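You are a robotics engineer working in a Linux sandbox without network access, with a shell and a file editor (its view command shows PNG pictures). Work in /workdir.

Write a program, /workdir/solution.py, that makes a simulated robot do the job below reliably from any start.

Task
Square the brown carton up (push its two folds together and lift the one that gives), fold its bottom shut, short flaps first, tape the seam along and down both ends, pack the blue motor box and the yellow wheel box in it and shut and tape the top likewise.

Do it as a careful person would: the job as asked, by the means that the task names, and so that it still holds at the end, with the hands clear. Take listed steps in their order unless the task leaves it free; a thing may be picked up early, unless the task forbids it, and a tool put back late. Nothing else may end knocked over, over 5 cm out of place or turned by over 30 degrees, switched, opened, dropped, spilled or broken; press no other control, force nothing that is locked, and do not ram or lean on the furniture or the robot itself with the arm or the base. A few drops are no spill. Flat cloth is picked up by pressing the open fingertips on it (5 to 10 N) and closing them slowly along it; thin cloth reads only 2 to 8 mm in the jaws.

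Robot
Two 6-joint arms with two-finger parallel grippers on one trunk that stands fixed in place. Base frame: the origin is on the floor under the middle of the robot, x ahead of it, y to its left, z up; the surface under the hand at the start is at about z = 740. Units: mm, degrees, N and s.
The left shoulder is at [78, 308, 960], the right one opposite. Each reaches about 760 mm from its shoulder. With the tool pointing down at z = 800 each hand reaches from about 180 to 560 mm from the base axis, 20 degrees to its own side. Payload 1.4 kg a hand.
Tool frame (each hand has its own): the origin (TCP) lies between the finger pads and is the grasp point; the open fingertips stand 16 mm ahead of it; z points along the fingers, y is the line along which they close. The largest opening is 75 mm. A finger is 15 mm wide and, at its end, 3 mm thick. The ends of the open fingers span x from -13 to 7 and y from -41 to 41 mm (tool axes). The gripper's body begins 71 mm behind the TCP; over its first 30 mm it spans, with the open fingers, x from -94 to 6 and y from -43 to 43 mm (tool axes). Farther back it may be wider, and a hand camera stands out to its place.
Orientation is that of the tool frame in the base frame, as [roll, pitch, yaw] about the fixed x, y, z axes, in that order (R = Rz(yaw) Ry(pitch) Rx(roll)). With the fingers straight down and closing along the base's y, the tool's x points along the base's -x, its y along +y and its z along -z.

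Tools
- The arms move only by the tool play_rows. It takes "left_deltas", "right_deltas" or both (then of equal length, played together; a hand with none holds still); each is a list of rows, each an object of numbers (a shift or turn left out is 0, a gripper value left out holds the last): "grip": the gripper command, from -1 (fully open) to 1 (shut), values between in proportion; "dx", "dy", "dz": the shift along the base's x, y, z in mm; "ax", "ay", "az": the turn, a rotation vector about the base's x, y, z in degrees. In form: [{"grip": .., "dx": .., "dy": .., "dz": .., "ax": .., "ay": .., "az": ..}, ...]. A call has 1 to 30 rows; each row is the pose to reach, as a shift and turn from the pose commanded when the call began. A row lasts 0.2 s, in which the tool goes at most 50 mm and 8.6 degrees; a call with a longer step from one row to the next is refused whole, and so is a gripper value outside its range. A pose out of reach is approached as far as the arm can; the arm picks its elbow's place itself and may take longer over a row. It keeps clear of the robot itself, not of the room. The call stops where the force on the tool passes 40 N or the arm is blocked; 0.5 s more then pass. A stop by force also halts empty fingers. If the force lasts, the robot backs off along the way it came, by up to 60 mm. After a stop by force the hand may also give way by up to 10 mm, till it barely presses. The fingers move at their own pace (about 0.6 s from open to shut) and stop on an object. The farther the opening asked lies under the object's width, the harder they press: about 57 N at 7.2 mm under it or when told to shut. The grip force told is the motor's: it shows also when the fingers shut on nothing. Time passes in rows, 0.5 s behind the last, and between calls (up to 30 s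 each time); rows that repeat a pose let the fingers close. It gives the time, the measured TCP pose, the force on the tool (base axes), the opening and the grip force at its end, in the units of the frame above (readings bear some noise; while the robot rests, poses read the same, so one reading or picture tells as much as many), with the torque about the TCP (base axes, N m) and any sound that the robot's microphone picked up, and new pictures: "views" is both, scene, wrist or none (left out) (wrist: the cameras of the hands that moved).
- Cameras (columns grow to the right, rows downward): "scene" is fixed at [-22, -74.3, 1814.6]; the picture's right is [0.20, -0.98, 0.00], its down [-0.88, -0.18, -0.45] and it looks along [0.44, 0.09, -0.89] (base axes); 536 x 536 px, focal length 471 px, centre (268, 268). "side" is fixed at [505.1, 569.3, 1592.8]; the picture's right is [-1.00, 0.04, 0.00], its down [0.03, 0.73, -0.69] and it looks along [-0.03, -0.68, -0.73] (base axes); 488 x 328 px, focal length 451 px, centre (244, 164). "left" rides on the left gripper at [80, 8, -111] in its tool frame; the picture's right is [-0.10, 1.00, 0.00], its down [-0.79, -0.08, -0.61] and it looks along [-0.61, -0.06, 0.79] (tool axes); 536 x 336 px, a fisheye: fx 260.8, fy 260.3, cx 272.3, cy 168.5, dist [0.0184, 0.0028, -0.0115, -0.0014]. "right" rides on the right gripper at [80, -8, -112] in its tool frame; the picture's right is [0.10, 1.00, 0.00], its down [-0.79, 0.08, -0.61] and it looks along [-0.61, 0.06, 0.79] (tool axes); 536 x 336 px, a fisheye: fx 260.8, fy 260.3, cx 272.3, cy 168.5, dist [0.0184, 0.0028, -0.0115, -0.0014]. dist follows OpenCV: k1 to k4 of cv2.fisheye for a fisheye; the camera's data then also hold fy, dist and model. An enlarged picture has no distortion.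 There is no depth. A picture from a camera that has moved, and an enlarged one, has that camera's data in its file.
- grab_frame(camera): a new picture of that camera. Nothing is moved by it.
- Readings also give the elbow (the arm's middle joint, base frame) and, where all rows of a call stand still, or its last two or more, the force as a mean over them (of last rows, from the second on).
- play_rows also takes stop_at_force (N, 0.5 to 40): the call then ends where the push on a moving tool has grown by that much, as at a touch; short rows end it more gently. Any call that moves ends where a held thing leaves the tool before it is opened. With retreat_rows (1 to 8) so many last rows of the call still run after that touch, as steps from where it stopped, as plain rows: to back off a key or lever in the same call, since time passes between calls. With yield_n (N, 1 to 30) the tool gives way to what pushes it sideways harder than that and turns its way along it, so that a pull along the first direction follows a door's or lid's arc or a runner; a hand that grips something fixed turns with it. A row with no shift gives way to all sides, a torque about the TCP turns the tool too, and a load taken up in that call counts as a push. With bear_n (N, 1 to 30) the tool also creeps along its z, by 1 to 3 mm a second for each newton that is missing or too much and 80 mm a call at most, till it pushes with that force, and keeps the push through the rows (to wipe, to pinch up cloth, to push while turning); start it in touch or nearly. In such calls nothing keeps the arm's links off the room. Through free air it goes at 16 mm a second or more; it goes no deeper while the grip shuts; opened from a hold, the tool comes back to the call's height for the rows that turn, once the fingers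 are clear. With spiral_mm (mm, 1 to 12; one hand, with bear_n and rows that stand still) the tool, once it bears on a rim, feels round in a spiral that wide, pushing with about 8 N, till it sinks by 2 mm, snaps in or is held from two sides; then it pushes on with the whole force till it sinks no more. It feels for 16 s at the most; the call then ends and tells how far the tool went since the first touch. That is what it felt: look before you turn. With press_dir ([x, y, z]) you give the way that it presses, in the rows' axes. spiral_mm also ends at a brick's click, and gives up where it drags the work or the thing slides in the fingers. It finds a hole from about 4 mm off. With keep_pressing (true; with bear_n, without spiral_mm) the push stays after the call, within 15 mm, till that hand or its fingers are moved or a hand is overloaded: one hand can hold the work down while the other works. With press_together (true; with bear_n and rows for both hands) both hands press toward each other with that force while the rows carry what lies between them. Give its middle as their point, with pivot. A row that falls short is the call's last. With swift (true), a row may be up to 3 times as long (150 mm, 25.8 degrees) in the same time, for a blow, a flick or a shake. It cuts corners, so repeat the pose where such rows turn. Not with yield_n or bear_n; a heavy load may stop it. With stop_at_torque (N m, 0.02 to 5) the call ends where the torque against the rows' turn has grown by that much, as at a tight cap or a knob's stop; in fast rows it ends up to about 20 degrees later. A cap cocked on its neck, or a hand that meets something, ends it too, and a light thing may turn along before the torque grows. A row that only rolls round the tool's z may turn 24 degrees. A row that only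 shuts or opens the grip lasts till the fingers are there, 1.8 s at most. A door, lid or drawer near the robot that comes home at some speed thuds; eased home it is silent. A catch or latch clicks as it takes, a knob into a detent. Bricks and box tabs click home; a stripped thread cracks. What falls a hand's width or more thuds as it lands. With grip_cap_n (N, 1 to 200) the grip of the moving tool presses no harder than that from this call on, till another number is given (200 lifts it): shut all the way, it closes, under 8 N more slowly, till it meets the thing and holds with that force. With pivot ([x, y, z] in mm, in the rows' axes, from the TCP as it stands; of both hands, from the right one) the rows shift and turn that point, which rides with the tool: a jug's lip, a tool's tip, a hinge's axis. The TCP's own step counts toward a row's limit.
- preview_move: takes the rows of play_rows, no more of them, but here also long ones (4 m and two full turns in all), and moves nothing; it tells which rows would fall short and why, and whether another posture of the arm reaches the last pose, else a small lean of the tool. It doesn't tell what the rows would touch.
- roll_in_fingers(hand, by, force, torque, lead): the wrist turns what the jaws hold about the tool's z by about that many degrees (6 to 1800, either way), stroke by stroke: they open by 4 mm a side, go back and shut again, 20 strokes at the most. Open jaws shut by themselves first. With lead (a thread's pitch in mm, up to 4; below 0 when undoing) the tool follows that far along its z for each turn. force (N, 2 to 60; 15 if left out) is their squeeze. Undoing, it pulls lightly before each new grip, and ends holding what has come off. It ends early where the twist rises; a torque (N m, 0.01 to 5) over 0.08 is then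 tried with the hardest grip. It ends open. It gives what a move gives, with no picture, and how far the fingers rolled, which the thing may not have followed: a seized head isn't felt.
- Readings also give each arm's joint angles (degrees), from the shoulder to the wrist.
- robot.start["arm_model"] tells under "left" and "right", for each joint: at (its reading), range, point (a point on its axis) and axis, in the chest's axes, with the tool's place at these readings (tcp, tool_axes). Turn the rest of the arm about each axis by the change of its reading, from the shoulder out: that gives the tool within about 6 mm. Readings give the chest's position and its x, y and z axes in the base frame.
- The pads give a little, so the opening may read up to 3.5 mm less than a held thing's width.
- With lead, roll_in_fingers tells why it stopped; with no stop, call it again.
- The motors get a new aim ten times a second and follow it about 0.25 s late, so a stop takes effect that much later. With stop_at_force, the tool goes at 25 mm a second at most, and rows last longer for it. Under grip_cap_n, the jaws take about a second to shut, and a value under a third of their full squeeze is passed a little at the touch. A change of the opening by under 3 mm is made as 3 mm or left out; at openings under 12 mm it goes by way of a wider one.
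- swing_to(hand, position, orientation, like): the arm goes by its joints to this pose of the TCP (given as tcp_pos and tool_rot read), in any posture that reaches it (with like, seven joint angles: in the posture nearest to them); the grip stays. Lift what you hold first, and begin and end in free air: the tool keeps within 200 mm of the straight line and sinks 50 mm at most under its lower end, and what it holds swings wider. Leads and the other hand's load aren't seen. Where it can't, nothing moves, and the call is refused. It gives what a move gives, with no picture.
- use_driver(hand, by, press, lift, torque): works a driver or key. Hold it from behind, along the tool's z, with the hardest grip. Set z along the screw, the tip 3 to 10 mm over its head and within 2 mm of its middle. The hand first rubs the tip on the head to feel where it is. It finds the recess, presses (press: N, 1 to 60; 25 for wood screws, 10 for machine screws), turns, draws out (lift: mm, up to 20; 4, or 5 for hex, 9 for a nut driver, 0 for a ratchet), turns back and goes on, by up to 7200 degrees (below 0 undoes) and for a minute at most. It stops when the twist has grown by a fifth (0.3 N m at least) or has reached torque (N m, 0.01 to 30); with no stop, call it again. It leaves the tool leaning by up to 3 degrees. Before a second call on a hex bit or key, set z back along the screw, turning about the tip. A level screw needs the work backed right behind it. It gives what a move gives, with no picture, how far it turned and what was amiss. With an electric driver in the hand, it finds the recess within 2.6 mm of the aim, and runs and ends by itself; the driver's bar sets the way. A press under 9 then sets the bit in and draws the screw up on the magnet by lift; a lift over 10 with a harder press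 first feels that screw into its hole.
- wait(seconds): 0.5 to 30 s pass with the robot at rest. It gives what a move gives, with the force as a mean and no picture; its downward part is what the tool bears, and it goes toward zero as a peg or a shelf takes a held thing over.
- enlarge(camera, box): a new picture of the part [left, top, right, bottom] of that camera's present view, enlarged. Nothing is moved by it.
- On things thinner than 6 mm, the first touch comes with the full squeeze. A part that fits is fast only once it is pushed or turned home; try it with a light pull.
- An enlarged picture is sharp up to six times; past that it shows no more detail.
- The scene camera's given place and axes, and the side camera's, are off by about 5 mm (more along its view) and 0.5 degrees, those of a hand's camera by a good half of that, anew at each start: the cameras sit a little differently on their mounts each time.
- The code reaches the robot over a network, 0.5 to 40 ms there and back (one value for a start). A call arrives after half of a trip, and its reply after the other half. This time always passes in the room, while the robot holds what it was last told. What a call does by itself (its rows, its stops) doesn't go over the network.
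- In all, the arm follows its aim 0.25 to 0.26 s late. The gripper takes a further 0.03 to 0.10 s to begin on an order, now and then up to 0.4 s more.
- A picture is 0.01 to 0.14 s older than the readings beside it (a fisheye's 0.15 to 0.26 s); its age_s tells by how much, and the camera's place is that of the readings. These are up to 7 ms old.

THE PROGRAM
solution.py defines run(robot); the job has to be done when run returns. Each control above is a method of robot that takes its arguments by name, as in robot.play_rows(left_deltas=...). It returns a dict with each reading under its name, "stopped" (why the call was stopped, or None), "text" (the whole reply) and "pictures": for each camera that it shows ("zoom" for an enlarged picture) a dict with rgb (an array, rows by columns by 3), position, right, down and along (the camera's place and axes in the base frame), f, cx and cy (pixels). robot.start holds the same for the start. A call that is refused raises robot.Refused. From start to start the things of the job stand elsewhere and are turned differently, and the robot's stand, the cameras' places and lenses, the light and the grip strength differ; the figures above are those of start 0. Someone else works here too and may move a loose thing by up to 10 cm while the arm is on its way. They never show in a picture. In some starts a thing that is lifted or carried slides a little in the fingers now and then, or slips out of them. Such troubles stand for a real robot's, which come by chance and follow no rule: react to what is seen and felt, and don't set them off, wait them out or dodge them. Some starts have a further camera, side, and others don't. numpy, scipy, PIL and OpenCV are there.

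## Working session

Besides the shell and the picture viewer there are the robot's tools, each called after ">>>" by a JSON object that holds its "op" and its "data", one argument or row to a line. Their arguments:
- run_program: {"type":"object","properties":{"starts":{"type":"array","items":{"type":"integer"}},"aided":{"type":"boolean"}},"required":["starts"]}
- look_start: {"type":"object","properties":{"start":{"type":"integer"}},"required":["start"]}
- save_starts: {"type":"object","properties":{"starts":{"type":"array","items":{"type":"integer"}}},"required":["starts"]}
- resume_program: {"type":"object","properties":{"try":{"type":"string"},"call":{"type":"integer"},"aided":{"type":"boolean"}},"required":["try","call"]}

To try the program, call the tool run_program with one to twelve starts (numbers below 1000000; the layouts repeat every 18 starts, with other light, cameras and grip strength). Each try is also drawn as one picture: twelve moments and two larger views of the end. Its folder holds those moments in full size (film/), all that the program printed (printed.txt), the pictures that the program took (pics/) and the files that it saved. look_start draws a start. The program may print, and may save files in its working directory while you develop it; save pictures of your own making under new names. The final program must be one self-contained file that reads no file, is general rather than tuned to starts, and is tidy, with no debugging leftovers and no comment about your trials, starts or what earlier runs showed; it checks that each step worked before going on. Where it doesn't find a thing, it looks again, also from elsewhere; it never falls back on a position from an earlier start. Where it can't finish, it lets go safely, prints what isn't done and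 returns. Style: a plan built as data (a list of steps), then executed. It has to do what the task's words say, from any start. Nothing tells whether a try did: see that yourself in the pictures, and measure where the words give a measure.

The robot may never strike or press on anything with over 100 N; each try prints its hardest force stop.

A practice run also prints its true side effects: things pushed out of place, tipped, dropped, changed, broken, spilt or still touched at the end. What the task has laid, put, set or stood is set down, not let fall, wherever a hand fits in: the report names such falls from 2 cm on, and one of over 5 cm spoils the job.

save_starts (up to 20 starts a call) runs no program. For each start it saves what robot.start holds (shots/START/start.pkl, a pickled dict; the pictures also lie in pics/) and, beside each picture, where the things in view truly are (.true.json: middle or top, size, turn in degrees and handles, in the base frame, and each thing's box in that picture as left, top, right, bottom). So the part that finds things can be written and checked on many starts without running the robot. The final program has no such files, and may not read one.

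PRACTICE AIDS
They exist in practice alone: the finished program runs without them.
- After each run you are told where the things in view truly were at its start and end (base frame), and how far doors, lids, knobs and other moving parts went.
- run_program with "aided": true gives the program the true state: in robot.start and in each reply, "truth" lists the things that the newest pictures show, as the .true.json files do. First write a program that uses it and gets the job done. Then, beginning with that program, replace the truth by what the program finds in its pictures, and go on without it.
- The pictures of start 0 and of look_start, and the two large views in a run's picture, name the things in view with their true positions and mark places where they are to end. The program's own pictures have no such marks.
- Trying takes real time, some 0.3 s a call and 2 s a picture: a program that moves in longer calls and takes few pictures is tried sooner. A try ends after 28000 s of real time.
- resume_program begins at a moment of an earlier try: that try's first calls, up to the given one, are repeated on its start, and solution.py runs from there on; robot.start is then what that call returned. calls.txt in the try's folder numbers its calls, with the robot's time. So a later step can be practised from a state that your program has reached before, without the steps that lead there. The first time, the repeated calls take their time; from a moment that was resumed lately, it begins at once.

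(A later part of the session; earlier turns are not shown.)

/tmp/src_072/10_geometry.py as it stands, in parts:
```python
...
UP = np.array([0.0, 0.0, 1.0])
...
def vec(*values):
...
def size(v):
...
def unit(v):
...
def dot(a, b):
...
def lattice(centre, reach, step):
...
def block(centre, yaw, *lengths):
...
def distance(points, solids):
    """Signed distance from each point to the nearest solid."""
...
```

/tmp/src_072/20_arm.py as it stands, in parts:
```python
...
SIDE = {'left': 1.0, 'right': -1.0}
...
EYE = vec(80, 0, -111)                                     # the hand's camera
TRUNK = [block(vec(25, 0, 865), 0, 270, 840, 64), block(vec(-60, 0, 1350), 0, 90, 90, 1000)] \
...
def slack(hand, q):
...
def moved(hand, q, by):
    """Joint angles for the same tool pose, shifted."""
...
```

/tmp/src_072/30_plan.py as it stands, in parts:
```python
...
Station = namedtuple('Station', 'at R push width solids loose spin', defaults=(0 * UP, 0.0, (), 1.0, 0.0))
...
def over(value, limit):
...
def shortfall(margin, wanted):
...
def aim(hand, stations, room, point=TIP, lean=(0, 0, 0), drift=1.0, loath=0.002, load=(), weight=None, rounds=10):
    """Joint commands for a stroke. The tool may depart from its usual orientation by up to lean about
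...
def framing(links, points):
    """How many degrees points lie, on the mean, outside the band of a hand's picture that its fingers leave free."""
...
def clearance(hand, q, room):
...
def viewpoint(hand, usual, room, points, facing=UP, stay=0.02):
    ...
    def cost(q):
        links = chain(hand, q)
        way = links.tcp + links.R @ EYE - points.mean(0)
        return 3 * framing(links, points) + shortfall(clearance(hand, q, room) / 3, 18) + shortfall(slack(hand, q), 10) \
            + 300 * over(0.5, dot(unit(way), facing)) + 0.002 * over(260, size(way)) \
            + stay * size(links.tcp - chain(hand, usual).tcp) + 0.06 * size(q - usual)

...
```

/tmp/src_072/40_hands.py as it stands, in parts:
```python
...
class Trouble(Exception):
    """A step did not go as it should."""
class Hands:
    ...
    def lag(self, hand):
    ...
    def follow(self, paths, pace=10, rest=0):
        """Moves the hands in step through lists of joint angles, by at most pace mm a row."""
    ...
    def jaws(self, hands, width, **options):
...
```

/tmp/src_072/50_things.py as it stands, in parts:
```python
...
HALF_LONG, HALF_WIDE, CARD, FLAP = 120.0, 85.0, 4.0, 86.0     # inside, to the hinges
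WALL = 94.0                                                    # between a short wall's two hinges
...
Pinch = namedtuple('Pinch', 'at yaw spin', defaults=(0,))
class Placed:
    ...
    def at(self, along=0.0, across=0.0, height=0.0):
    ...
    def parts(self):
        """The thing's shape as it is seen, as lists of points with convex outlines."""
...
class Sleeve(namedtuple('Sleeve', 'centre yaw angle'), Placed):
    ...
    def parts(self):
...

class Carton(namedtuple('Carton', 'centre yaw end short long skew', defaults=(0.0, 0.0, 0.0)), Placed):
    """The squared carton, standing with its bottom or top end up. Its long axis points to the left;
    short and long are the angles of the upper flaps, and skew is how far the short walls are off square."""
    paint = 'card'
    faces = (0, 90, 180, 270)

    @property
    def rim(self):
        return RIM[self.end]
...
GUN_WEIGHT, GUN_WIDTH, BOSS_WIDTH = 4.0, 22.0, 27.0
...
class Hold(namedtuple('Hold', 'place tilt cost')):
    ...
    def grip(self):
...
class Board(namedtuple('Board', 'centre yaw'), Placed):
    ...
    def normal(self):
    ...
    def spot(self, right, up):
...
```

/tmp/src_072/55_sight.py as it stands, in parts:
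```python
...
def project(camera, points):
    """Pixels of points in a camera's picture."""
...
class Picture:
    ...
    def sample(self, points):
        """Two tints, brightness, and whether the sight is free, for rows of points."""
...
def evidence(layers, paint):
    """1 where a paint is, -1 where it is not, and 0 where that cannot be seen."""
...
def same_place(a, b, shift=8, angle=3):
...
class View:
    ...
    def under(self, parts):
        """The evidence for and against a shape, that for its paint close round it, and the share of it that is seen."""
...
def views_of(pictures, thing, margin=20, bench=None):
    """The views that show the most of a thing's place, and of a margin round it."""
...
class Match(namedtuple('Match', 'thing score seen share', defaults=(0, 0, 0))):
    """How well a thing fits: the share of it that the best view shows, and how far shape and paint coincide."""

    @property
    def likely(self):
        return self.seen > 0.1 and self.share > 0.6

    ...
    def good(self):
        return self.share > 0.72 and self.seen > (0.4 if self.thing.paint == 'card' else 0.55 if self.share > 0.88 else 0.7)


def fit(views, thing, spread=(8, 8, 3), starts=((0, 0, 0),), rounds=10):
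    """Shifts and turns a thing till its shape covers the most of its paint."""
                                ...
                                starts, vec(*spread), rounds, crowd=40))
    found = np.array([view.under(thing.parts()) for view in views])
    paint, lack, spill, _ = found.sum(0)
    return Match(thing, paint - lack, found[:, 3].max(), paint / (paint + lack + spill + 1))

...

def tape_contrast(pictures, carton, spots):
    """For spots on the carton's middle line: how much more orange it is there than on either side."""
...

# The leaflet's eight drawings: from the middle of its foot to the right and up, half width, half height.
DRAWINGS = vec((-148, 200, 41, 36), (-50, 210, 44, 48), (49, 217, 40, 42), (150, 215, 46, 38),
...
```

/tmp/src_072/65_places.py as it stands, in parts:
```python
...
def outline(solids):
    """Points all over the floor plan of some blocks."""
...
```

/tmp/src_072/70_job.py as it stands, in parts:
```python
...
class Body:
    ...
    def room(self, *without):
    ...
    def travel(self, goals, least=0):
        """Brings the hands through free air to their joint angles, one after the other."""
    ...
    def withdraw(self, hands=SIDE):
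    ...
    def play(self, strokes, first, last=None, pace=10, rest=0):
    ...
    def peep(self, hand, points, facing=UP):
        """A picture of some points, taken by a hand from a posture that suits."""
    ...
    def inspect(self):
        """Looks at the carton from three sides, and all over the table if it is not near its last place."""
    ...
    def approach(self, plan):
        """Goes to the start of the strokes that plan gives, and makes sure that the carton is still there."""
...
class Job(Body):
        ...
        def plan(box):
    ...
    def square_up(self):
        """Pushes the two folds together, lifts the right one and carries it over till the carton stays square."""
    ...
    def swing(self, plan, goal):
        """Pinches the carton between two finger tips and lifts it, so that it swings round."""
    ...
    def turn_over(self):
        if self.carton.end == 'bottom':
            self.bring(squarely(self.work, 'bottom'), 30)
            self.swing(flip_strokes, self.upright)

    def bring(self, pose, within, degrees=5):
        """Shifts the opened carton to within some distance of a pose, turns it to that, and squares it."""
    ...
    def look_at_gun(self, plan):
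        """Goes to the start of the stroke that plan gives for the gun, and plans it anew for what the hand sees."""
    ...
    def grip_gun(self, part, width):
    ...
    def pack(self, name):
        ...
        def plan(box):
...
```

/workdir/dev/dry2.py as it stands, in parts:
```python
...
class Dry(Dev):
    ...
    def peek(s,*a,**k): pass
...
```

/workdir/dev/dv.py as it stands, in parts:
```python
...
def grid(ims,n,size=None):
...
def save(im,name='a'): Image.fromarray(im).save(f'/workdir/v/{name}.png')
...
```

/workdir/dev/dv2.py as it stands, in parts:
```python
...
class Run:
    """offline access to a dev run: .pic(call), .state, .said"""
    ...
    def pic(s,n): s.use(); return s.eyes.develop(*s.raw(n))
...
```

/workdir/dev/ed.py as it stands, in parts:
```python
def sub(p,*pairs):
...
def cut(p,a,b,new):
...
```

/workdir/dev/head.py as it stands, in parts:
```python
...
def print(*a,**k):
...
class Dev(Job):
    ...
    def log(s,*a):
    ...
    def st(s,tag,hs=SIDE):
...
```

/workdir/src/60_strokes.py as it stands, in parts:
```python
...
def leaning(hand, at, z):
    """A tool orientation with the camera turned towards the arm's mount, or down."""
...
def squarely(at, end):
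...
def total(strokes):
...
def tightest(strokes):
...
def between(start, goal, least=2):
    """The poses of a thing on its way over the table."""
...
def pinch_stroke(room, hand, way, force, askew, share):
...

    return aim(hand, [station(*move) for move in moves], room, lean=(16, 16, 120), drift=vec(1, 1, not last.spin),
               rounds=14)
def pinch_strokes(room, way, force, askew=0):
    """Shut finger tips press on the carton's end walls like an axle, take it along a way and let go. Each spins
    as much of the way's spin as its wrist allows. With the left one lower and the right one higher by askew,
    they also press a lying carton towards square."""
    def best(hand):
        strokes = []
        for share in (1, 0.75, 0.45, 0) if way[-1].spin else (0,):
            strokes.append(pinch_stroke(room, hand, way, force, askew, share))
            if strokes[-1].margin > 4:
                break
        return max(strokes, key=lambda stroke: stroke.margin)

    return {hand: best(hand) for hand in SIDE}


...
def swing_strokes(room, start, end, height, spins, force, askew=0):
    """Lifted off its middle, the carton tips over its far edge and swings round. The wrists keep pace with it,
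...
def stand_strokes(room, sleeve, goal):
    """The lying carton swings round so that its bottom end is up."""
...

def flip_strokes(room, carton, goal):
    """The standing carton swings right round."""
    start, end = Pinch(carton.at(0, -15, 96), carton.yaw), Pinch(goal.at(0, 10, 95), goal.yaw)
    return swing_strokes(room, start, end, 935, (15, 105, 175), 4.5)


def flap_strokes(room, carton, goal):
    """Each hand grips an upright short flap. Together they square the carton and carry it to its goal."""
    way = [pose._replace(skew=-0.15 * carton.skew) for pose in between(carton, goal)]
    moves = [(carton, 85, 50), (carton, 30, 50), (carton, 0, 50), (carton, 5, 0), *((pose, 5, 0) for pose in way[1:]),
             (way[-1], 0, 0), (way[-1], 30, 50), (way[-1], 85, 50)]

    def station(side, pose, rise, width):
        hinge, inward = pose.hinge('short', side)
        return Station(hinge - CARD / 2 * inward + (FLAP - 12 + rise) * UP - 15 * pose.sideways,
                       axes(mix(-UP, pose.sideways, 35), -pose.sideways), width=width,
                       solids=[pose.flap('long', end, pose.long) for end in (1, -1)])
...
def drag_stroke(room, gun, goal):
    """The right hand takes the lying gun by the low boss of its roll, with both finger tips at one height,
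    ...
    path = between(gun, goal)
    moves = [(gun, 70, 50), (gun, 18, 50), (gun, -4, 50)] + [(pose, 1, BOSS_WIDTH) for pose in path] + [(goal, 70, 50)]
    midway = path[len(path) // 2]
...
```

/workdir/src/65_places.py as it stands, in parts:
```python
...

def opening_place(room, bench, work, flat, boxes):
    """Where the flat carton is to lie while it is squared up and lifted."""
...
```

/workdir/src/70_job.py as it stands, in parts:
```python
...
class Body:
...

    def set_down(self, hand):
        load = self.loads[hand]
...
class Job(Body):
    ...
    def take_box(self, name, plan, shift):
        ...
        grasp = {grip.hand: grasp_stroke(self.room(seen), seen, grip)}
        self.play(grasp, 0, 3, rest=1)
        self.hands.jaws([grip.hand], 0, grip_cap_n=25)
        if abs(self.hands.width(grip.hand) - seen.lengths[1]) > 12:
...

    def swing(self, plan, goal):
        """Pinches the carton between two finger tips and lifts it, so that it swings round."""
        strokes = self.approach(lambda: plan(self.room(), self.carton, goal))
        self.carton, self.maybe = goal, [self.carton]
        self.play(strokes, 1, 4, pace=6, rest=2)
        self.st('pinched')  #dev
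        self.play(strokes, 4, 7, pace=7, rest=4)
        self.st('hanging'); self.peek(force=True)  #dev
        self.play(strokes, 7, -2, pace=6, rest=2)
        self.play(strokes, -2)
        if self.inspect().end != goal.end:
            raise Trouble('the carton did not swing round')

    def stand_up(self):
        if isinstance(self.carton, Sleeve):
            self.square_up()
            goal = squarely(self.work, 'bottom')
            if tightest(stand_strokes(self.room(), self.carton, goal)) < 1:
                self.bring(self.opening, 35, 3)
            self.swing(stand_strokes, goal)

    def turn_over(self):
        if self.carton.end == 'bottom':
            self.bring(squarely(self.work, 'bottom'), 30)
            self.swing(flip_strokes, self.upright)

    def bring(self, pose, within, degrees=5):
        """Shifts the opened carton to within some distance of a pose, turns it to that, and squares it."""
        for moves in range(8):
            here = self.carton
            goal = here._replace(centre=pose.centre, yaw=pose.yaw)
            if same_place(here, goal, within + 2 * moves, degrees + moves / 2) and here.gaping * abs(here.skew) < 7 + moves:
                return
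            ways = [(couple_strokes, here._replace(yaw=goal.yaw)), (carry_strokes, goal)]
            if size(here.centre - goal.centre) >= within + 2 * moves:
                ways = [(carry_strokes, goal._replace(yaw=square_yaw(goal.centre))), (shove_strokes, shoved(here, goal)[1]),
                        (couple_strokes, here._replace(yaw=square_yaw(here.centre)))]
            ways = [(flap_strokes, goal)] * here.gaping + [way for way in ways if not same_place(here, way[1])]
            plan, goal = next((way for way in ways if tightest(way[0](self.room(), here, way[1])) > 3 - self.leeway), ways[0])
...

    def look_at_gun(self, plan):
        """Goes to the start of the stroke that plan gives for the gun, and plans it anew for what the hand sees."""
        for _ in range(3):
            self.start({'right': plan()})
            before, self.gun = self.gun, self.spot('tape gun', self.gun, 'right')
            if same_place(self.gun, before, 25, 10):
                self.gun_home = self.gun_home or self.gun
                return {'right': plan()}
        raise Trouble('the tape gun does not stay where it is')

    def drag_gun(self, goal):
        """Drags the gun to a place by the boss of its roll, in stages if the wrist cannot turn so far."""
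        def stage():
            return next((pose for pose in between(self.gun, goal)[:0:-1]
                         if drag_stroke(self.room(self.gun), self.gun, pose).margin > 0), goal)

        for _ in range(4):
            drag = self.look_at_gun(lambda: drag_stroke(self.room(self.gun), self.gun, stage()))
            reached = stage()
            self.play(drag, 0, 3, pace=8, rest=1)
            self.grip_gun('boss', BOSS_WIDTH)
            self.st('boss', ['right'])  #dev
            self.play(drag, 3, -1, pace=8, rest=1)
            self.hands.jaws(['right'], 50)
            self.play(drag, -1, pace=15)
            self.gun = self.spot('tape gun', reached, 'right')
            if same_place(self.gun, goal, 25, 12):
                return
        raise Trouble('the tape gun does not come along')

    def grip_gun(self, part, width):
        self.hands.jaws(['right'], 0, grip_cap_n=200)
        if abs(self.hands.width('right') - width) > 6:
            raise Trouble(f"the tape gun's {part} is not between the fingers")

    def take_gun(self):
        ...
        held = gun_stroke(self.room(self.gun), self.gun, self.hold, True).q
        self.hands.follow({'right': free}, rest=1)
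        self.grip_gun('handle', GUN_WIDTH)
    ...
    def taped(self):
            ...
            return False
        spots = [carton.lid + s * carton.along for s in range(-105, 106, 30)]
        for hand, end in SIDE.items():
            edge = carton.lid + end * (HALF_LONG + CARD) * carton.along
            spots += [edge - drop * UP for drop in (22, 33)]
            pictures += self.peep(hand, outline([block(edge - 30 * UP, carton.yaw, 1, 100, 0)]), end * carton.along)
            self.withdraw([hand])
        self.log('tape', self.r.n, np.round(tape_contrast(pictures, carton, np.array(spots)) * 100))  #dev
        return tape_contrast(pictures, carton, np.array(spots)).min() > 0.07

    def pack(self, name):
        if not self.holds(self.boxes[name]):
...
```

```bash
cd /workdir; python3 - <<'E'
import sys; sys.path.insert(0,'dev')
from ed import *
p='src/60_strokes.py'
sub(p,'lean=(16, 16, 120), drift=vec(1, 1, not last.spin),','lean=(12, 12, 120), drift=vec(1, 1, not last.spin),')
cut(p,'    def best(hand):','    return {hand: best(hand)','''    def best(hand):
        strokes = []
        for share in (1, 0.75, 0.45, 0) if way[-1].spin else (1,):
            stroke = pinch_stroke(room, hand, way, force, askew, share)
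            strokes.append(stroke._replace(cost=stroke.cost + 100 * (1 - share)))
            if stroke.margin > 4:
                break
        return min(strokes, key=lambda stroke: stroke.cost)

''')
sub(p,'''    """Shut finger tips press on the carton's end walls like an axle, take it along a way and let go. Each spins
    as much of the way's spin as its wrist allows. With the left one lower and the right one higher by askew,
    they also press a lying carton towards square."""''','''    """Shut finger tips press on the carton's end walls like an axle, take it along a way and let go. They grip
    only while they stand nearly square to the walls. Each spins as much of the way's spin as its wrist allows.
    With the left one lower and the right one higher by askew, they also press a lying carton towards square."""''')
cut(p,'def flip_strokes(','def flap_strokes(','''def flip_strokes(room, carton, goal):
    """The carton swings round so that its open top is up: from standing on that, or from lying on a side."""
    if isinstance(carton, Tumbled):
        start, end = Pinch(carton.at(0, 4, 79), carton.yaw), Pinch(goal.at(0, -10, 90), goal.yaw)
        return swing_strokes(room, start, end, 925, (18, 75, 92), 4.5)
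    start, end = Pinch(carton.at(0, -15, 97), carton.yaw), Pinch(goal.at(0, 12, 93), goal.yaw)
    return swing_strokes(room, start, end, 930, (15, 100, 175), 4.5)


def probe_stroke(room, carton, hand):
    """Shut finger tips come down over the middle of the carton, to feel whether it is open."""
    spots = [carton.at(40 * SIDE[hand], 0, height) for height in (245, 200, 165)]
    return aim(hand, [Station(at, leaning(hand, at, -UP)) for at in spots], room, lean=(30, 30, 110), drift=0, rounds=5)


''')
p='src/50_things.py'
sub(p,'''class Carton(namedtuple(''','''class Tumbled(Sleeve):
    """The carton with its bottom shut, lying on a long wall with its open top towards the robot."""
    BREADTH = FLAP + WALL + 2 * CARD

    def shapes(self):
        return [self]


class Carton(namedtuple(''')
p='src/65_places.py'
sub(p,'''def opening_place(''','''def turning_place(room, work, upright):
    """Where the carton is to stand, at the work place or near it, so that the wrists can swing it round."""
    def cost(carton):
        return total(flip_strokes(room, carton, upright)) + 0.5 * size(carton.centre - work)

    return min((squarely(at, 'bottom') for at in lattice(work, 40, 40)), key=cost)


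def opening_place(''')
p='src/30_plan.py'
sub(p,'''        way = links.tcp + links.R @ EYE - points.mean(0)
        return 3 * framing(links, points) + shortfall(clearance(hand, q, room) / 3, 18) + shortfall(slack(hand, q), 10) \\
            + 300 * over(0.5, dot(unit(way), facing)) + 0.002 * over(260, size(way)) \\
''','''        eye = links.tcp + links.R @ EYE
        way, sights = eye - points.mean(0), np.linspace(eye[:, None], points[None, :8], 12)
        return 3 * framing(links, points) + shortfall(clearance(hand, q, room) / 3, 18) + shortfall(slack(hand, q), 10) \\
            + 300 * over(0.5, dot(unit(way), facing)) + 0.002 * over(260, size(way)) \\
            + 3 * np.maximum(10 - distance(sights, TRUNK).min(0), 0).mean(-1) \\
''')
p='src/55_sight.py'
sub(p,'''        return self.share > 0.72 and self.seen > (0.4 if self.thing.paint == 'card' else 0.55 if self.share > 0.88 else 0.7)''',
'''        return self.share > 0.72 and self.seen > (0.4 if not isinstance(self.thing, Box) else 0.55 if self.share > 0.88 else 0.7)''')
sub(p,'''    found = np.array([view.under(thing.parts()) for view in views])
    paint, lack, spill, _ = found.sum(0)
    return Match(thing, paint - lack, found[:, 3].max(), paint / (paint + lack + spill + 1))''',
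'''    paint, lack, spill, _ = sum(view.under(thing.parts()) for view in views)
    groups = [[part] for part in thing.parts()] if isinstance(thing, Gun) else [thing.parts()]
    seen = min(max(view.under(group)[3] for view in views) for group in groups)
    return Match(thing, paint - lack, seen, paint / (paint + lack + spill + 1))''')
sub(p,'''    """How well a thing fits: the share of it that the best view shows, and how far shape and paint coincide."""''',
'''    """How well a thing fits: the share of it that the best view shows (of the gun, of its most hidden part),
    and how far shape and paint coincide."""''')
sub(p,"        return self.seen > 0.1 and self.share > 0.6","        return self.score > 150 and self.share > 0.6")
cut(p,'def tape_contrast(','# The leaflet\'s eight','''def tape_contrast(pictures, carton, spots, normal):
    """For spots on the carton's middle line, on the face with a normal: how much more orange it is there
    than on either side."""
    contrast = np.zeros(len(spots))
    for picture in pictures:
        layers = picture.sample(spots[:, None] + np.arange(-70, 71, 2)[:, None] * carton.across)
        facing = dot(unit(picture.camera['position'] - spots), normal) > 0.4 - 0.2 * normal[2]
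        clear = facing[:, None] & (layers[..., 3] > 0.9) & (evidence(layers, 'print') > 0.5)
        orange = np.where(clear, layers[..., :2] @ (0.43, -0.9), np.nan)
        for k in range(27, 44):
            sides = np.maximum(orange[:, k - 24:k - 16].mean(1), orange[:, k + 17:k + 25].mean(1))
            contrast = np.fmax(contrast, orange[:, k - 7:k + 8].mean(1) - sides)
    return contrast


def tape_seen(pictures, carton):
    """For spots along the seam and down both end walls, whether tape is to be seen there."""
    lid = np.array([carton.lid + s * carton.along for s in range(-105, 106, 30)])
    walls = [(carton.lid + (HALF_LONG + CARD) * out - vec(22, 33)[:, None] * UP, out) for out in (carton.along, -carton.along)]
    print('   tape', np.round(100 * np.concatenate([tape_contrast(pictures, carton, *face) for face in ((lid, UP), *walls)])))  #dev
    return np.concatenate([tape_contrast(pictures, carton, *face) for face in ((lid, UP), *walls)]) > 0.07


''')
p='src/70_job.py'
cut(p,"        spots = [carton.lid + s","    def pack(self",'''        for hand, end in SIDE.items():
            edge = carton.lid + end * (HALF_LONG + CARD) * carton.along
            pictures += self.peep(hand, outline([block(edge - 30 * UP, carton.yaw, 1, 100, 0)]), end * carton.along)
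            self.withdraw([hand])
        self.log('tape at', self.r.n)  #dev
        return tape_seen(pictures, carton).all()

''')
cut(p,"    def swing(self","    def bring(self",'''    def swing(self, plan, goal):
        """Pinches the carton between two finger tips and lifts it, so that it swings round."""
        strokes = self.approach(lambda: plan(self.room(), self.carton, goal))
        self.carton, self.maybe = goal, [self.carton] * (goal.end == 'bottom')
        self.play(strokes, 1, 4, pace=6, rest=2)
        self.st('pinched')  #dev
        self.play(strokes, 4, 7, pace=7, rest=4)
        self.st('hanging'); self.peek(force=True)  #dev
        self.play(strokes, 7, -2, pace=6, rest=2)
        self.play(strokes, -2)
        if self.inspect().end != goal.end:
            raise Trouble('the carton did not swing round')

    def stand_up(self):
        if isinstance(self.carton, Sleeve):
            self.square_up()
            goal = squarely(self.work, 'bottom')
            if tightest(stand_strokes(self.room(), self.carton, goal)) < 1:
                self.bring(self.opening, 35, 3)
            self.swing(stand_strokes, goal)

    def turn_over(self):
        """Swings the carton round, and feels that its open top is up, which its outline does not tell."""
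        if self.carton.end != 'top':
            self.bring(turning_place(self.room(), self.work, self.upright), 25)
            self.swing(flip_strokes, self.upright)
        hand, probe = min(((hand, probe_stroke(self.room(), self.carton, hand)) for hand in SIDE), key=lambda way: way[1].cost)
        self.start({hand: probe})
        self.play({hand: probe}, 1, 2, rest=1)
        sunk = self.sink(hand, 36)
        self.play({hand: probe}, 0, 1, pace=15)
        self.log('sunk', sunk)  #dev
        if sunk < 36:
            shut = self.carton._replace(end='bottom', short=90, long=90)
            self.carton = shut if tape_seen(self.pictures, shut).sum() > 4 else Tumbled(shut.centre, shut.yaw, 90)
            raise Trouble('the carton did not swing right round')

''')
sub(p,'''    def set_down(self, hand):''','''    def sink(self, hand, depth):
        """Lowers a hand in small steps till it meets something, and tells how far down that is."""
        hands = self.hands
        q, free = hands.q(hand), hands.lag(hand)[2]
        for way in range(3, depth + 1, 3):
            hands.follow({hand: moved(hand, q, -way * UP)}, rest=1)
            pressed = hands.lag(hand)[2] - free
            if pressed > 3:
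                return way - pressed
        return depth

    def set_down(self, hand):''')
cut(p,"    def look_at_gun(self","    def grip_gun(",'''    def look_at_gun(self, plan):
        """Goes to the start of the stroke that plan gives for the gun, and plans it anew for what the hand sees."""
        self.start({'right': plan()})
        for _ in range(3):
            before, self.gun = self.gun, self.spot('tape gun', self.gun, 'right')
            strokes = {'right': plan()}
            self.start(strokes)
            if same_place(self.gun, before, 25, 10):
                self.gun_home = self.gun_home or self.gun
                return strokes
        raise Trouble('the tape gun does not stay where it is')

    def drag_gun(self, goal):
        """Drags the gun to a place by the boss of its roll, in stages if the wrist cannot turn so far."""
        def stage():
            return next((pose for pose in between(self.gun, goal)[:0:-1]
                         if drag_stroke(self.room(self.gun), self.gun, pose).margin > 0), goal)

        for _ in range(4):
            drag = self.look_at_gun(lambda: drag_stroke(self.room(self.gun), self.gun, stage()))['right'].q
            reached = stage()
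            self.hands.follow({'right': drag[1]}, 8, rest=1)
            drag = moved('right', drag, (18 - self.sink('right', 24)) * UP)
            self.hands.follow({'right': drag[2]})
            self.grip_gun('boss', BOSS_WIDTH)
            self.st('boss', ['right'])  #dev
            self.hands.follow({'right': drag[3:-1]}, 8, rest=1)
            self.hands.jaws(['right'], 50)
            self.hands.follow({'right': drag[-1]}, 15)
            self.gun = self.spot('tape gun', reached, 'right')
            if same_place(self.gun, goal, 25, 12):
                return
        raise Trouble('the tape gun does not come along')

''')
sub('src/60_strokes.py','(gun, -4, 50)]','(gun, -1.5, 50)]')
sub(p,'''        self.hands.follow({'right': free}, rest=1)''','''        self.hands.follow({'right': free[1:]}, rest=1)''')
sub(p,'''        self.play(grasp, 0, 3, rest=1)
        self.hands.jaws([grip.hand], 0, grip_cap_n=25)''','''        self.travel({grip.hand: grasp[grip.hand].q[0]}, least=-60)
        self.play(grasp, 1, 3, rest=1)
        self.hands.jaws([grip.hand], 0, grip_cap_n=25)''')
E
sed -n 1,120p src/10_geometry.py | grep -n "def lattice" -A8; sed -n 1,120p src/10_geometry.py | grep -n "def distance" -A10; grep -n "def pic" -A8 dev/dv2.py
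```

```text
82:def lattice(centre, reach, step):
83-    offsets = np.arange(-reach, reach + 1, step)
84-    return centre * FLAT + np.array([(x, y, 0) for x in offsets for y in offsets])
85-
86-
87-Solid = namedtuple('Solid', 'centre axes half')
88-
89-
90-def block(centre, yaw, *lengths):
98:def distance(points, solids):
99-    """Signed distance from each point to the nearest solid."""
100-    flat = points.reshape(-1, 3).astype(np.float32)
101-    best = np.full(len(flat), 500, np.float32)
102-    for centre, R, half in solids:
103-        x, y, z = np.abs(R.T.astype(np.float32) @ flat.T - (centre @ R).astype(np.float32)[:, None]) \
104-            - half.astype(np.float32)[:, None]
105-        outside = np.sqrt(np.maximum(x, 0) ** 2 + np.maximum(y, 0) ** 2 + np.maximum(z, 0) ** 2)
106-        np.minimum(best, outside + np.minimum(np.maximum(np.maximum(x, y), z), 0), out=best)
107-    return best.reshape(points.shape[:-1])
108-
87:    def pic(s,n): s.use(); return s.eyes.develop(*s.raw(n))
88-    def before(s,n,k=3): return [s.pic(m) for m in [m for m in s.shots if m<=n][-k:]]
89-def masked(p,parts=()):
90-    im=p.camera['rgb'].copy(); im[p.layers[...,3]<0.5]//=2; im[...,2][p.layers[...,3]<0.5]+=60
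91-    return outl(im,p.camera,parts)
92-def viewpic(v,parts):
93-    e=v.evidence; im=np.dstack([128+127*np.maximum(e,0)-100*np.maximum(-e,0)]+[128-100*np.abs(e)]*2).astype(np.uint8).copy()
94-    return outl(im,v.camera,parts)
```

```bash
cd /workdir; python3 - <<'E'
import sys; sys.path.insert(0,'dev')
from ed import *
sub('src/55_sight.py','self.score > 150','self.score > 400')
sub('src/70_job.py','''        if self.carton.end != 'top':
            self.bring(turning_place(self.room(), self.work, self.upright), 25)
''','''        if self.carton.end == 'bottom':
            self.bring(turning_place(self.room(), self.work, self.upright), 25)
        if self.carton.end != 'top':
''')
E
cat > /tmp/s3.py <<'E'
exec(open('/workdir/dev/dv2.py').read())
for st in (39,40,41,47,50,53,55,60,62,67,69,70):
    R=Run(f'072_start{st}'); bench=R.states[-1][1]['bench']; out=[]
    for n,t,m,tr in R.said:
        if t=='tape gun' and len(out)<6:
            k=fit(views_of([R.pic(n)],m.thing,bench=bench),m.thing)
            out.append(f'{k.seen:.2f}/{k.share:.2f}/{k.score:.0f}'+('' if k.good else '!'))
    print(st,*out)
for st,n in ((70,367),(62,None),(40,None),(39,None),(67,None),(47,None),(55,None),(60,None),(41,None),(53,None),(69,None)):
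    R=Run(f'072_start{st}')
    import re
    for n in map(int,re.findall(r'^   tape (\d+) \[',open(R.d+'/log.txt').read(),re.M)):
        k0,c=[(k,m.thing) for k,t,m,tr in R.said if k<=n and t=='carton'][-1]
        ks=[k for k in R.shots if k<=k0][-3:]+[k for k in R.shots if k<=n][-2:]
        print(st,n,c.end,end=' '); tape_seen([R.pic(k) for k in ks],c._replace(long=90))
E
python3 /tmp/s3.py | sed 's/  */ /g; s/\. / /g'
```

```text
39 0.72/0.88/3612 0.57/0.92/3876 0.39/0.96/2651! 0.42/0.97/2716 0.45/0.96/2751 0.37/0.96/2607!
40 0.18/0.92/2963! 0.20/0.93/3051! 0.45/0.95/2977 0.43/0.95/2959 0.45/0.95/2980 0.46/0.94/2993
41 0.69/0.94/4508 0.90/0.94/4594 0.68/0.97/3849 0.65/0.97/3867 0.70/0.97/4009 0.67/0.97/3953
47 0.00/0.99/2245! 0.00/0.99/2472! 0.00/0.99/2503! 0.00/0.99/2565! 0.00/0.99/2507! 0.00/0.99/2490!
50 0.84/0.94/5029 0.75/0.95/4926 0.71/0.94/4807 0.67/0.95/4765 0.59/0.95/4690
53 0.70/0.89/4153 0.63/0.89/4068 0.48/0.94/3043 0.53/0.95/3260 0.52/0.94/3214 0.55/0.95/3327
55 0.92/0.91/4528 0.95/0.92/4631 0.66/0.96/3946 0.68/0.96/4018 0.74/0.96/4190 0.70/0.96/4054
60 0.57/0.93/4006 0.59/0.93/3918 0.62/0.97/3767 0.67/0.97/3990 0.71/0.96/4093 0.65/0.96/3891
62 0.74/0.94/4413 0.61/0.94/4545 0.66/0.96/4079 0.55/0.95/3698
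67 0.71/0.90/3891 0.72/0.91/4107 0.34/0.96/2658! 0.30/0.96/2555! 0.35/0.96/2671! 0.38/0.96/2765!
69 0.12/0.91/3070! 0.57/0.93/3979 0.51/0.95/3415 0.58/0.95/3716
70 0.55/0.93/4216 0.55/0.93/3949 0.50/0.95/3126 0.52/0.95/3168 0.56/0.95/3295 0.57/0.95/3321
70 367 bottom tape [59 58 61 60 61 59 54 35 65 63 38 35.]
70 382 bottom tape [59 58 60 60 60 58 52 35 65 63 36 34.]
70 431 bottom tape [57 58 60 59 60 58 51 35 62 64 42 39.]
70 446 bottom tape [60 59 59 58 60 60 53 35 64 63 40 39.]
70 495 bottom tape [59 59 60 59 60 58 54 35 64 64 41 39.]
70 511 bottom tape [61 59 61 59 60 59 52 37 63 62 41 39.]
70 560 bottom tape [56 59 59 61 60 60 52 35 62 62 36 34.]
70 575 bottom tape [60 59 58 59 61 58 52 36 64 64 41 37.]
70 624 bottom tape [58 60 60 63 60 59 53 36 67 65 40 39.]
62 354 bottom tape [65 62 67 59 64 53 48 38 68 68 47 49.]
62 370 bottom tape [63 60 61 60 57 52 50 37 69 67 51 50.]
40 355 bottom tape [28 46 45 44 42 37 32 27 73 70 30 30.]
40 373 bottom tape [25 47 45 44 42 38 31 27 75 73 28 30.]
40 425 bottom tape [25 47 45 43 42 37 31 27 76 73 30 30.]
40 444 bottom tape [33 47 46 44 42 37 32 27 74 72 30 32.]
40 778 top tape [ 2 1 50 43 2 24 54 46 1 0 0 1.]
40 813 top tape [ 2 1 43 44 2 16 57 47 0 1 0 1.]
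40 860 top tape [46 45 52 54 56 57 56 46 0 1 44 34.]
40 908 top tape [47 43 49 51 52 52 51 46 0 1 47 37.]
39 382 bottom tape [66 65 64 64 63 65 66 66 79 75 32 34.]
39 853 top tape [65 66 64 63 62 64 65 64 39 38 28 27.]
67 389 bottom tape [50 49 48 47 46 43 48 48 71 68 23 25.]
67 709 top tape [60 61 59 59 58 57 60 59 51 49 28 23.]
47 1052 bottom tape [58 56 56 59 59 60 61 62 68 66 27 28.]
47 1275 top tape [61 35 9 2 3 1 3 2 0 0 4 1.]
47 1291 top tape [60 38 8 2 1 3 4 1 0 0 2 0.]
47 1365 top tape [67 67 66 68 67 65 65 65 56 55 0 0.]
47 1380 top tape [62 63 60 69 66 63 68 67 56 55 0 0.]
47 1429 top tape [64 63 64 66 70 69 66 65 56 55 0 0.]
47 1444 top tape [67 67 66 67 66 69 66 62 55 55 23 19.]
55 424 bottom tape [52 49 46 46 46 44 39 37 72 71 41 36.]
55 623 top tape [65 62 67 68 65 67 59 51 67 66 27 28.]
60 345 bottom tape [62 64 59 59 61 58 54 43 71 71 32 29.]
60 566 top tape [69 64 66 65 65 65 60 56 71 70 28 26.]
41 354 bottom tape [57 58 56 57 58 54 53 49 70 68 42 36.]
41 584 top tape [63 70 67 70 68 64 58 51 62 63 31 28.]
53 342 bottom tape [51 48 45 43 41 43 47 50 62 63 24 25.]
53 570 top tape [61 61 61 60 59 58 61 62 31 29 31 28.]
69 370 bottom tape [61 61 61 61 60 51 38 35 69 65 36 32.]
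```

```bash
cd /workdir; python3 - <<'E'
import sys; sys.path.insert(0,'dev')
from ed import *
sub('src/55_sight.py',"""        return self.share > 0.72 and self.seen > (0.4 if not isinstance(self.thing, Box) else 0.55 if self.share > 0.88 else 0.7)""",
"""        least = {'card': 0.4, 'red': 0.15}.get(self.thing.paint, 0.55 if self.share > 0.88 else 0.7)
        return self.share > 0.72 and self.seen > least""")
E
for r in 60 41 55 53 67 39 40 47; do echo == $r; awk '/^\[[0-9]+\] [0-9]+ /{s=$2} s==15||s==9' runs/072_start$r/log.txt | grep "far wall\|\] lid\|\] beside\|near wall\|\] cut\|^\[" | sed -E 's/\|l [^|]*\|r//; s/  */ /g; s/\. / /g; s/\.\]/]/g; s/\[ /[/g; s/ w[0-9]+//; s/ p\[[^]]*\]//' | tr -d "'" | awk '/^\[/{printf "\n%s ",$2;next}{printf "%s;",$0}' | cut -c1-620; echo; done
```

```text
== 60

9  [312] far wall e[20 -21 -1] F[5 -5 -2] ; [315] lid e[7 -2 12] F[3 1 4] {rip: 4}; [318] beside e[7 -1 12] F[-0 -1 3] {rip: 4}; [321] near wall e[-6 12 -8] F[-4 3 -2] {rip: 13}; [323] cut 0 e[-3 -2 -14] F[-0 -4 -5] {rip: 13, snap: 1};
15  [533] far wall e[21 -22 -1] F[1 -3 -4] {rip: 1}; [536] lid e[6 -1 12] F[-1 -2 4] {rip: 6, snap: 1}; [539] beside e[6 -0 12] F[1 -1 2] {rip: 6, snap: 1}; [542] near wall e[-7 11 -9] F[-4 2 1] {rip: 15, snap: 2}; [544] cut 0 e[-4 -3 -15] F[1 -0 -9] {rip: 15, snap: 3};

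== 41

9  [321] far wall e[17 -18 -0] F[4 -4 -2] ; [324] lid e[6 -0 16] F[4 -0 4] {rip: 4}; [327] beside e[6 0 15] F[1 0 5] {rip: 4}; [330] near wall e[-10 15 -3] F[-5 4 -1] {rip: 13}; [332] cut 0 e[-3 -2 -12] F[-0 -2 -6] {rip: 13, snap: 1};
15  [551] far wall e[19 -20 -1] F[3 -5 -2] {rip: 1}; [554] lid e[7 0 15] F[3 0 5] {rip: 5, snap: 1}; [557] beside e[7 1 15] F[1 -0 4] {rip: 5, snap: 1}; [560] near wall e[-9 14 -5] F[-4 4 -1] {rip: 15, snap: 2}; [562] cut 0 e[-4 -3 -13] F[0 -1 -6] {rip: 15, snap: 3};

== 55

9  [391] far wall e[20 -18 -1] F[0 -3 -3] ; [394] lid e[7 -1 13] F[4 -1 5] {rip: 4}; [397] beside e[7 -1 13] F[2 -2 3] {rip: 4}; [400] near wall e[-8 14 -7] F[-4 4 -1] {rip: 13}; [402] cut 0 e[-4 -2 -16] F[1 -1 -6] {rip: 13, snap: 1};
15  [590] far wall e[20 -20 1] F[4 -4 -4] {rip: 1}; [593] lid e[7 -0 12] F[4 1 3] {rip: 5, snap: 1}; [596] beside e[7 -0 12] F[3 -1 4] {rip: 5, snap: 1}; [599] near wall e[-7 12 -8] F[-3 2 -2] {rip: 15, snap: 2}; [601] cut 0 e[-4 -1 -15] F[1 -1 -6] {rip: 15, snap: 3};

== 53

9  [309] far wall e[19 -18 -4] F[5 -3 -2] {rip: 1}; [312] lid e[5 1 11] F[-1 -2 -0] {rip: 5}; [315] beside e[5 1 11] F[1 -1 3] {rip: 5}; [318] near wall e[-9 15 -4] F[-3 3 -2] {rip: 14}; [320] cut 0 e[-3 -1 -12] F[0 -3 -5] {rip: 14, snap: 1};
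15  [537] far wall e[18 -17 -3] F[4 -6 -3] {rip: 1}; [540] lid e[7 0 11] F[1 -1 3] {rip: 6, snap: 1}; [543] beside e[6 1 11] F[1 -0 3] {rip: 6, snap: 1}; [546] near wall e[-9 15 -5] F[-4 1 -1] {rip: 16, snap: 2}; [548] cut 0 e[-4 -1 -13] F[1 -0 -6] {rip: 16, snap: 3};

== 67

9  [300] far wall e[26 -23 -2] F[5 -4 -2] ; [303] lid e[10 0 13] F[3 -0 7] {rip: 1}; [306] beside e[10 1 13] F[1 -1 5] {rip: 2}; [309] near wall e[-8 19 -9] F[-3 2 -1] {rip: 2}; [314] cut 2 e[-3 3 -10] F[0 -2 -6] {rip: 2}; [355] far wall e[26 -21 -1] F[8 -3 -1] ; [358] lid e[9 1 11] F[3 0 4] {rip: 5}; [361] beside e[9 1 11] F[1 -0 3] {rip: 5}; [364] near wall e[-8 21 -9] F[-4 1 -3] {rip: 14}; [367] cut 0 e[-5 3 -9] F[1 -3 -6] {rip: 14, snap: 1};
15  [673] far wall e[25 -21 1] F[6 -3 -2] {rip: 1}; [676] lid e[7 1 11] F[-1 -2 -1] {rip: 5, snap: 1}; [679] beside e[7 1 11] F[0 -0 2] {rip: 5, snap: 1}; [682] near wall e[-9 21 -8] F[-3 2 -3] {rip: 15, snap: 2}; [685] cut 0 e[-5 3 -8] F[0 -4 -6] {rip: 16, snap: 3};

== 39

9  [347] far wall e[21 -25 -1] F[2 -4 -3] ; [350] lid e[6 -2 8] F[1 -0 3] {rip: 5}; [353] beside e[6 -1 8] F[1 -0 3] {rip: 5}; [356] near wall e[-8 20 -15] F[-2 4 -2] {rip: 13}; [359] cut 0 e[-4 5 -7] F[2 -4 -6] {rip: 13, snap: 1};
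15  [704] far wall e[23 -25 0] F[2 -3 -4] ; [707] lid e[8 -2 9] F[3 -1 7] ; [710] beside e[7 2 9] F[1 -0 3] ; [713] near wall e[-8 21 -13] F[-2 3 -1] ; [717] cut 2 e[-4 3 -8] F[0 -3 -4] ; [760] far wall e[23 -25 -1] F[-0 -4 -5] ; [763] lid e[7 -2 9] F[2 -0 2] ; [766] beside e[7 -1 9] F[1 -0 1] ; [769] near wall e[-8 20 -12] F[-3 3 -2] ; [773] cut 2 e[-4 4 -7] F[1 -2 -5] ; [817] far wall e[22 -25 0] F[3 -4 -1] {rip: 2, snap: 1}; [820] lid e[6 -2 9] F[2 -0 3] {rip: 7, snap: 2}; [823] beside e[6 -1 9] F[2 -1 2] {rip: 7, snap: 2}; [826] near wall e[-8 21 -14] F[0 -2 -3] {rip: 17, snap: 3}; [828] cut 0 e[-5 4 -8] F[1 

== 40

9  [319] far wall e[18 -29 -2] F[3 -7 -2] ; [322] lid e[6 -3 8] F[2 -2 5] {rip: 5}; [325] beside e[6 -2 8] F[1 0 4] {rip: 5}; [328] near wall e[-8 15 -21] F[-1 4 -1] {rip: 14}; [331] cut 0 e[-5 6 -9] F[1 -2 -5] {rip: 14, snap: 1}; [389] far wall e[18 -29 -0] F[2 -4 -2] ; [392] lid e[6 0 8] F[1 -2 3] {rip: 4}; [395] beside e[5 1 8] F[-0 -1 4] {rip: 4}; [398] near wall e[-8 15 -21] F[-3 7 -4] {rip: 13}; [401] cut 0 e[-5 6 -10] F[3 -5 -7] {rip: 13, snap: 1};
15  [742] far wall e[14 -28 -1] F[1 -3 -4] {rip: 1}; [745] lid e[5 -0 9] F[-1 -2 0] {rip: 3, snap: 2}; [748] beside e[4 0 9] F[-0 -1 1] {rip: 3, snap: 2}; [826] far wall e[16 -28 0] F[-1 -5 -4] {rip: 1}; [829] lid e[4 -3 6] F[2 -1 2] {rip: 5, snap: 1}; [832] beside e[4 -3 6] F[-0 0 2] {rip: 5, snap: 1}; [874] far wall e[18 -27 4] F[0 -4 -3] {rip: 2, snap: 1}; [877] lid e[2 -0 8] F[0 -2 0] {rip: 8, snap: 2}; [880] beside e[2 0 8] F[-1 -1 -0] {rip: 8, snap: 2}; [922] far wall e[16 -27 0] F[4 -5 -2] {rip: 1}; [925] lid e[5 -1 8] F[1 -1 2] {rip: 5, snap: 1}; [928] beside e[4 -1 8] F[1 -1 2] {rip: 5, snap: 1};

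== 47

9  [1019] far wall e[21 -16 -3] F[4 -3 -2] ; [1022] lid e[8 1 15] F[5 1 4] {rip: 4}; [1025] beside e[8 1 15] F[1 0 2] {rip: 4}; [1028] near wall e[-11 14 -5] F[-7 3 -1] {rip: 13}; [1030] cut 0 e[-3 -0 -14] F[0 -2 -4] {rip: 13, snap: 1};
15  [1242] far wall e[21 -16 -2] F[5 -4 -3] {rip: 1}; [1245] lid e[8 1 16] F[3 1 4] {rip: 3, snap: 1}; [1248] beside e[7 1 16] F[2 2 2] {rip: 3, snap: 1}; [1251] near wall e[-11 15 -6] F[-5 2 0] {rip: 3, snap: 2}; [1253] cut 0 e[-3 -1 -15] F[0 0 -6] {rip: 3, snap: 2}; [1330] far wall e[21 -16 -2] F[1 -5 -4] {rip: 1}; [1333] lid e[8 1 14] F[3 0 3] {rip: 6, snap: 1}; [1336] beside e[7 1 14] F[1 0 3] {rip: 6, snap: 1}; [1339] near wall e[-13 14 -6] F[-4 0 -1] {rip: 16, snap: 2}; [1341] cut 0 e[-3 -3 -17] F[1 0 -7] {rip: 16, snap: 3}; [1396] far wall e[23 -16 -2] F[6 -3 -2] {rip: 1}; [1399] lid e[8 -0 13] F[4 -0 4] {
```

```bash
cd /workdir; cat > /tmp/t5.py <<'E'
exec(open('/workdir/dev/dv2.py').read())
def wall(p,c,end,k=2.5):
    a=np.arange(-60,60,1/k); d=np.arange(-15,112,1/k); L=HALF_LONG+CARD
    P=(c.lid+end*(L+np.minimum(d,0))[:,None]*c.along-np.maximum(d,0)[:,None]*UP)[:,None]+a[None,:,None]*c.across
    px=project(p.camera,P).astype(np.float32)
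    im=cv2.remap(p.camera['rgb'],px[...,0],px[...,1],cv2.INTER_CUBIC)
    im=np.clip(im*(150/np.median(im[...,0])),0,255).astype(np.uint8)
    for z in range(0,111,10): cv2.line(im,(0,int((z+15)*k)),(16 if z%50==0 else 7,int((z+15)*k)),(255,255,255),1)
    return im
ims=[]
for run,n in eval(sys.argv[1]):
    R=Run(run); k0,c=[(k,m.thing) for k,t,m,tr in R.said if k<=n and t=='carton'][-1]
    for k,end in zip([k for k in R.shots if k<=n][-2:],(1,-1)):
        im=wall(R.pic(k),c,end); cv2.putText(im,f'{run[-2:]} {c.end} {"near" if end>0 else "far"}',(20,15),0,0.5,(255,255,255),1); ims.append(im)
save(grid(ims,4))
E
python3 /tmp/t5.py "[('072_start60',345),('072_start60',566),('072_start41',354),('072_start41',584),('072_start53',342),('072_start53',570)]"
```

```text
(no output)
```

View /workdir/v/a.png

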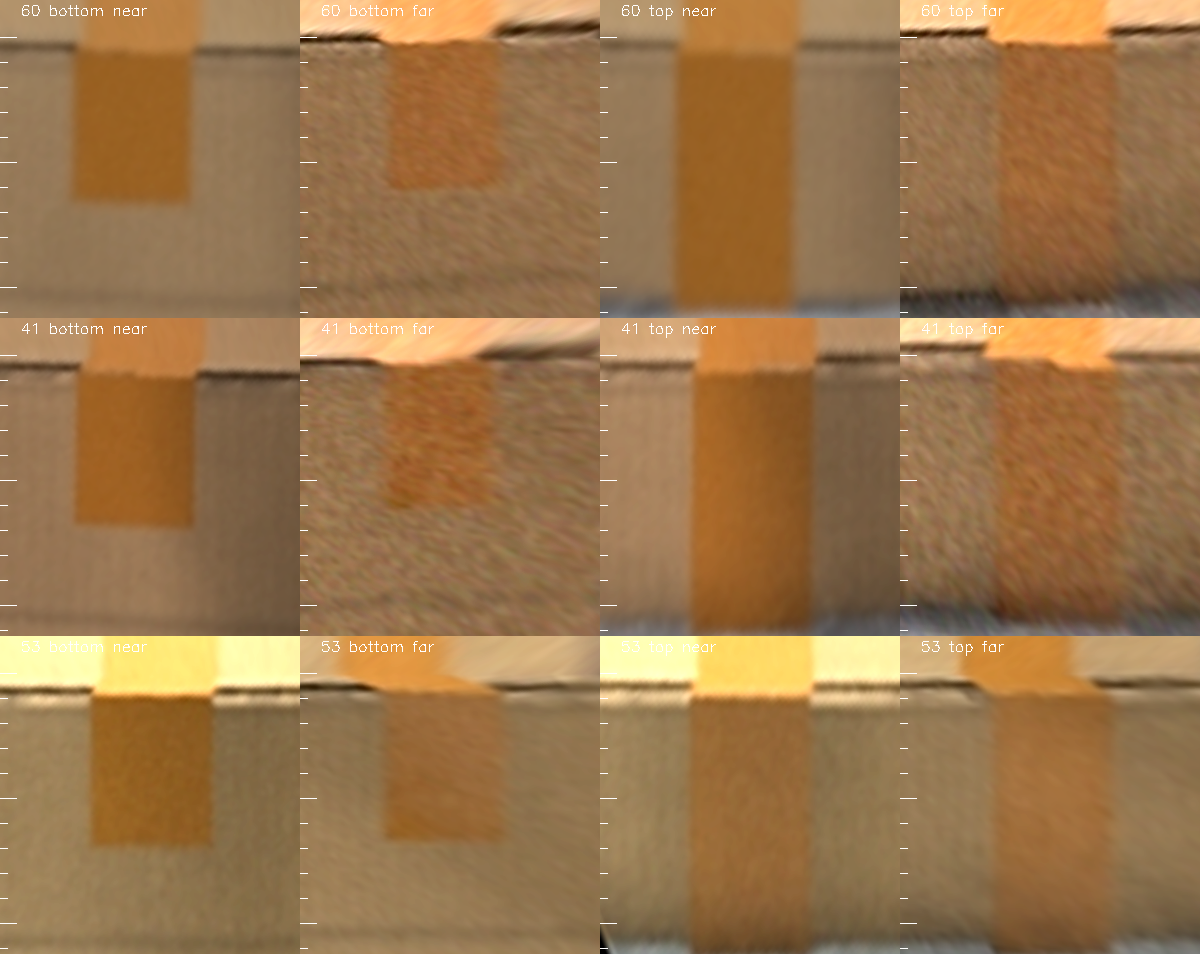

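```bash
cd /workdir; cat /tmp/t3.py; awk '/^\[[0-9]+\] [0-9]+ /{s=$2} s==15' runs/072_start39/log.txt | grep "\] gun\|tape gun\|carton \[\|^   tape\|far wall\|steady" | sed 's/  */ /g; s/\. / /g; s/\.\]/]/g; s/\[ /[/g' | cut -c1-170; python3 - <<'E'
exec(open('/workdir/dev/dv2.py').read())
R=Run('072_start39'); print([(k,v[0][0]) for k,v in R.shots.items() if 690<k<830])
R=Run('072_start67'); print([(k,v[0][0]) for k,v in R.shots.items() if 280<k<370])
E
```

```text
exec(open('/workdir/dev/dv2.py').read())
ims=[]
for run,n in eval(sys.argv[1]):
    R=Run(run); k=[k for k in R.shots if k>=n and R.shots[k][0]=='right'][0]
    im=R.raw(k)[1]['rgb'][:,100:436].copy(); cv2.putText(im,f'{run[-2:]} {k}',(10,15),0,0.5,(255,255,0),1); ims.append(im)
save(grid(ims,5))
 [692] tape gun [416 -484] 43 seen 0.66 share 0.97 ERR [-0 1] 1.0
 [696] gun |r p[370 -553 835] e[-5 -5 -12] F[1 -0 -6] w22 
 [701] steady |l p[372 -106 850] e[34 -44 48] F[0 -0 18] w75 |r p[370 -553 835] e[-5 -6 -11] F[-0 -0 -5] w22 
 [704] far wall |l p[373 -106 850] e[34 -44 48] F[0 -0 17] w75 |r p[512 -268 1008] e[23 -25 0] F[2 -3 -4] w22 
 [728] tape gun [421 -483] 42 seen 0.62 share 0.96 ERR [0 1] 0.3
 [734] carton [401 -140] 128 ['top', 90, 90, 0] seen 0.97 share 0.92 ERR [1 -2] -1.3 w 87/87 B -/-/-/- T 88/90/53/53 t90
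 [743] carton [401 -140] 130 ['top', 90, 66, 0] seen 0.97 share 0.93 ERR [1 -2] -0.0 w 87/87 B -/-/-/- T 88/90/53/53 t90
 [748] tape gun [421 -484] 42 seen 0.66 share 0.96 ERR [-0 1] 0.3
 [752] gun |r p[374 -552 836] e[-5 -6 -11] F[-0 -2 -5] w22 
 [757] steady |l p[372 -107 850] e[34 -45 47] F[-0 -1 18] w75 |r p[374 -553 836] e[-5 -6 -10] F[0 -1 -5] w22 
 [760] far wall |l p[372 -107 850] e[33 -45 48] F[-0 0 17] w75 |r p[511 -269 1007] e[23 -25 -1] F[-0 -4 -5] w22 
 [784] tape gun [427 -482] 42 seen 0.61 share 0.96 ERR [-0 2] 0.8
 [790] carton [402 -139] 130 ['top', 90, 90, 0] seen 0.97 share 0.91 ERR [2 -1] -0.1 w 87/87 B -/-/-/- T 88/90/53/53 t90
 [800] carton [402 -140] 130 ['top', 90, 64, 0] seen 0.97 share 0.92 ERR [2 -1] -0.1 w 87/87 B -/-/-/- T 88/90/53/53 t90
 [805] tape gun [427 -483] 41 seen 0.68 share 0.96 ERR [-1 -0] 0.4
 [809] gun |r p[379 -551 835] e[-5 -5 -11] F[-0 0 -6] w22 
 [814] steady |l p[375 -106 850] e[36 -44 48] F[-1 0 17] w75 |r p[379 -551 836] e[-5 -6 -11] F[0 0 -6] w22 
 [817] far wall |l p[375 -106 850] e[36 -44 48] F[-1 -0 17] w75 |r p[512 -269 1008] e[22 -25 0] F[3 -4 -1] w22 {'rip': 2, 'snap': 1}
 [839] tape gun [429 -485] 41 seen 0.65 share 0.96 ERR [1 2] 0.3
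 [845] carton [401 -140] 129 ['top', 90, 90, 0] seen 0.99 share 0.93 ERR [1 -2] -1.1 w 87/87 B -/-/-/- T 90/90/90/90 t90
 tape 853 [65 66 64 63 62 64 65 64 39 38 28 27]
[(692, 'r'), (695, 'r'), (698, 'r'), (705, 'r'), (721, 'r'), (728, 'r'), (732, 's'), (733, 'l'), (734, 'r'), (741, 's'), (742, 'l'), (743, 'r'), (748, 'r'), (751, 'r'), (754, 'r'), (761, 'r'), (777, 'r'), (784, 'r'), (788, 's'), (789, 'l'), (790, 'r'), (798, 's'), (799, 'l'), (800, 'r'), (805, 'r'), (808, 'r'), (811, 'r'), (818, 'r')]
[(285, 'r'), (289, 'r'), (292, 'r'), (295, 'r'), (301, 'r'), (318, 'r'), (325, 'r'), (328, 's'), (329, 'l'), (330, 'r'), (338, 's'), (339, 'l'), (340, 'r'), (344, 'r'), (347, 'r'), (350, 'r'), (356, 'r')]
```

```bash
cd /workdir; python3 /tmp/t3.py "[('072_start39',k) for k in (698,705,721,811,818)]+[('072_start67',k) for k in (295,301,318,350,356)]"
```

```text
(no output)
```

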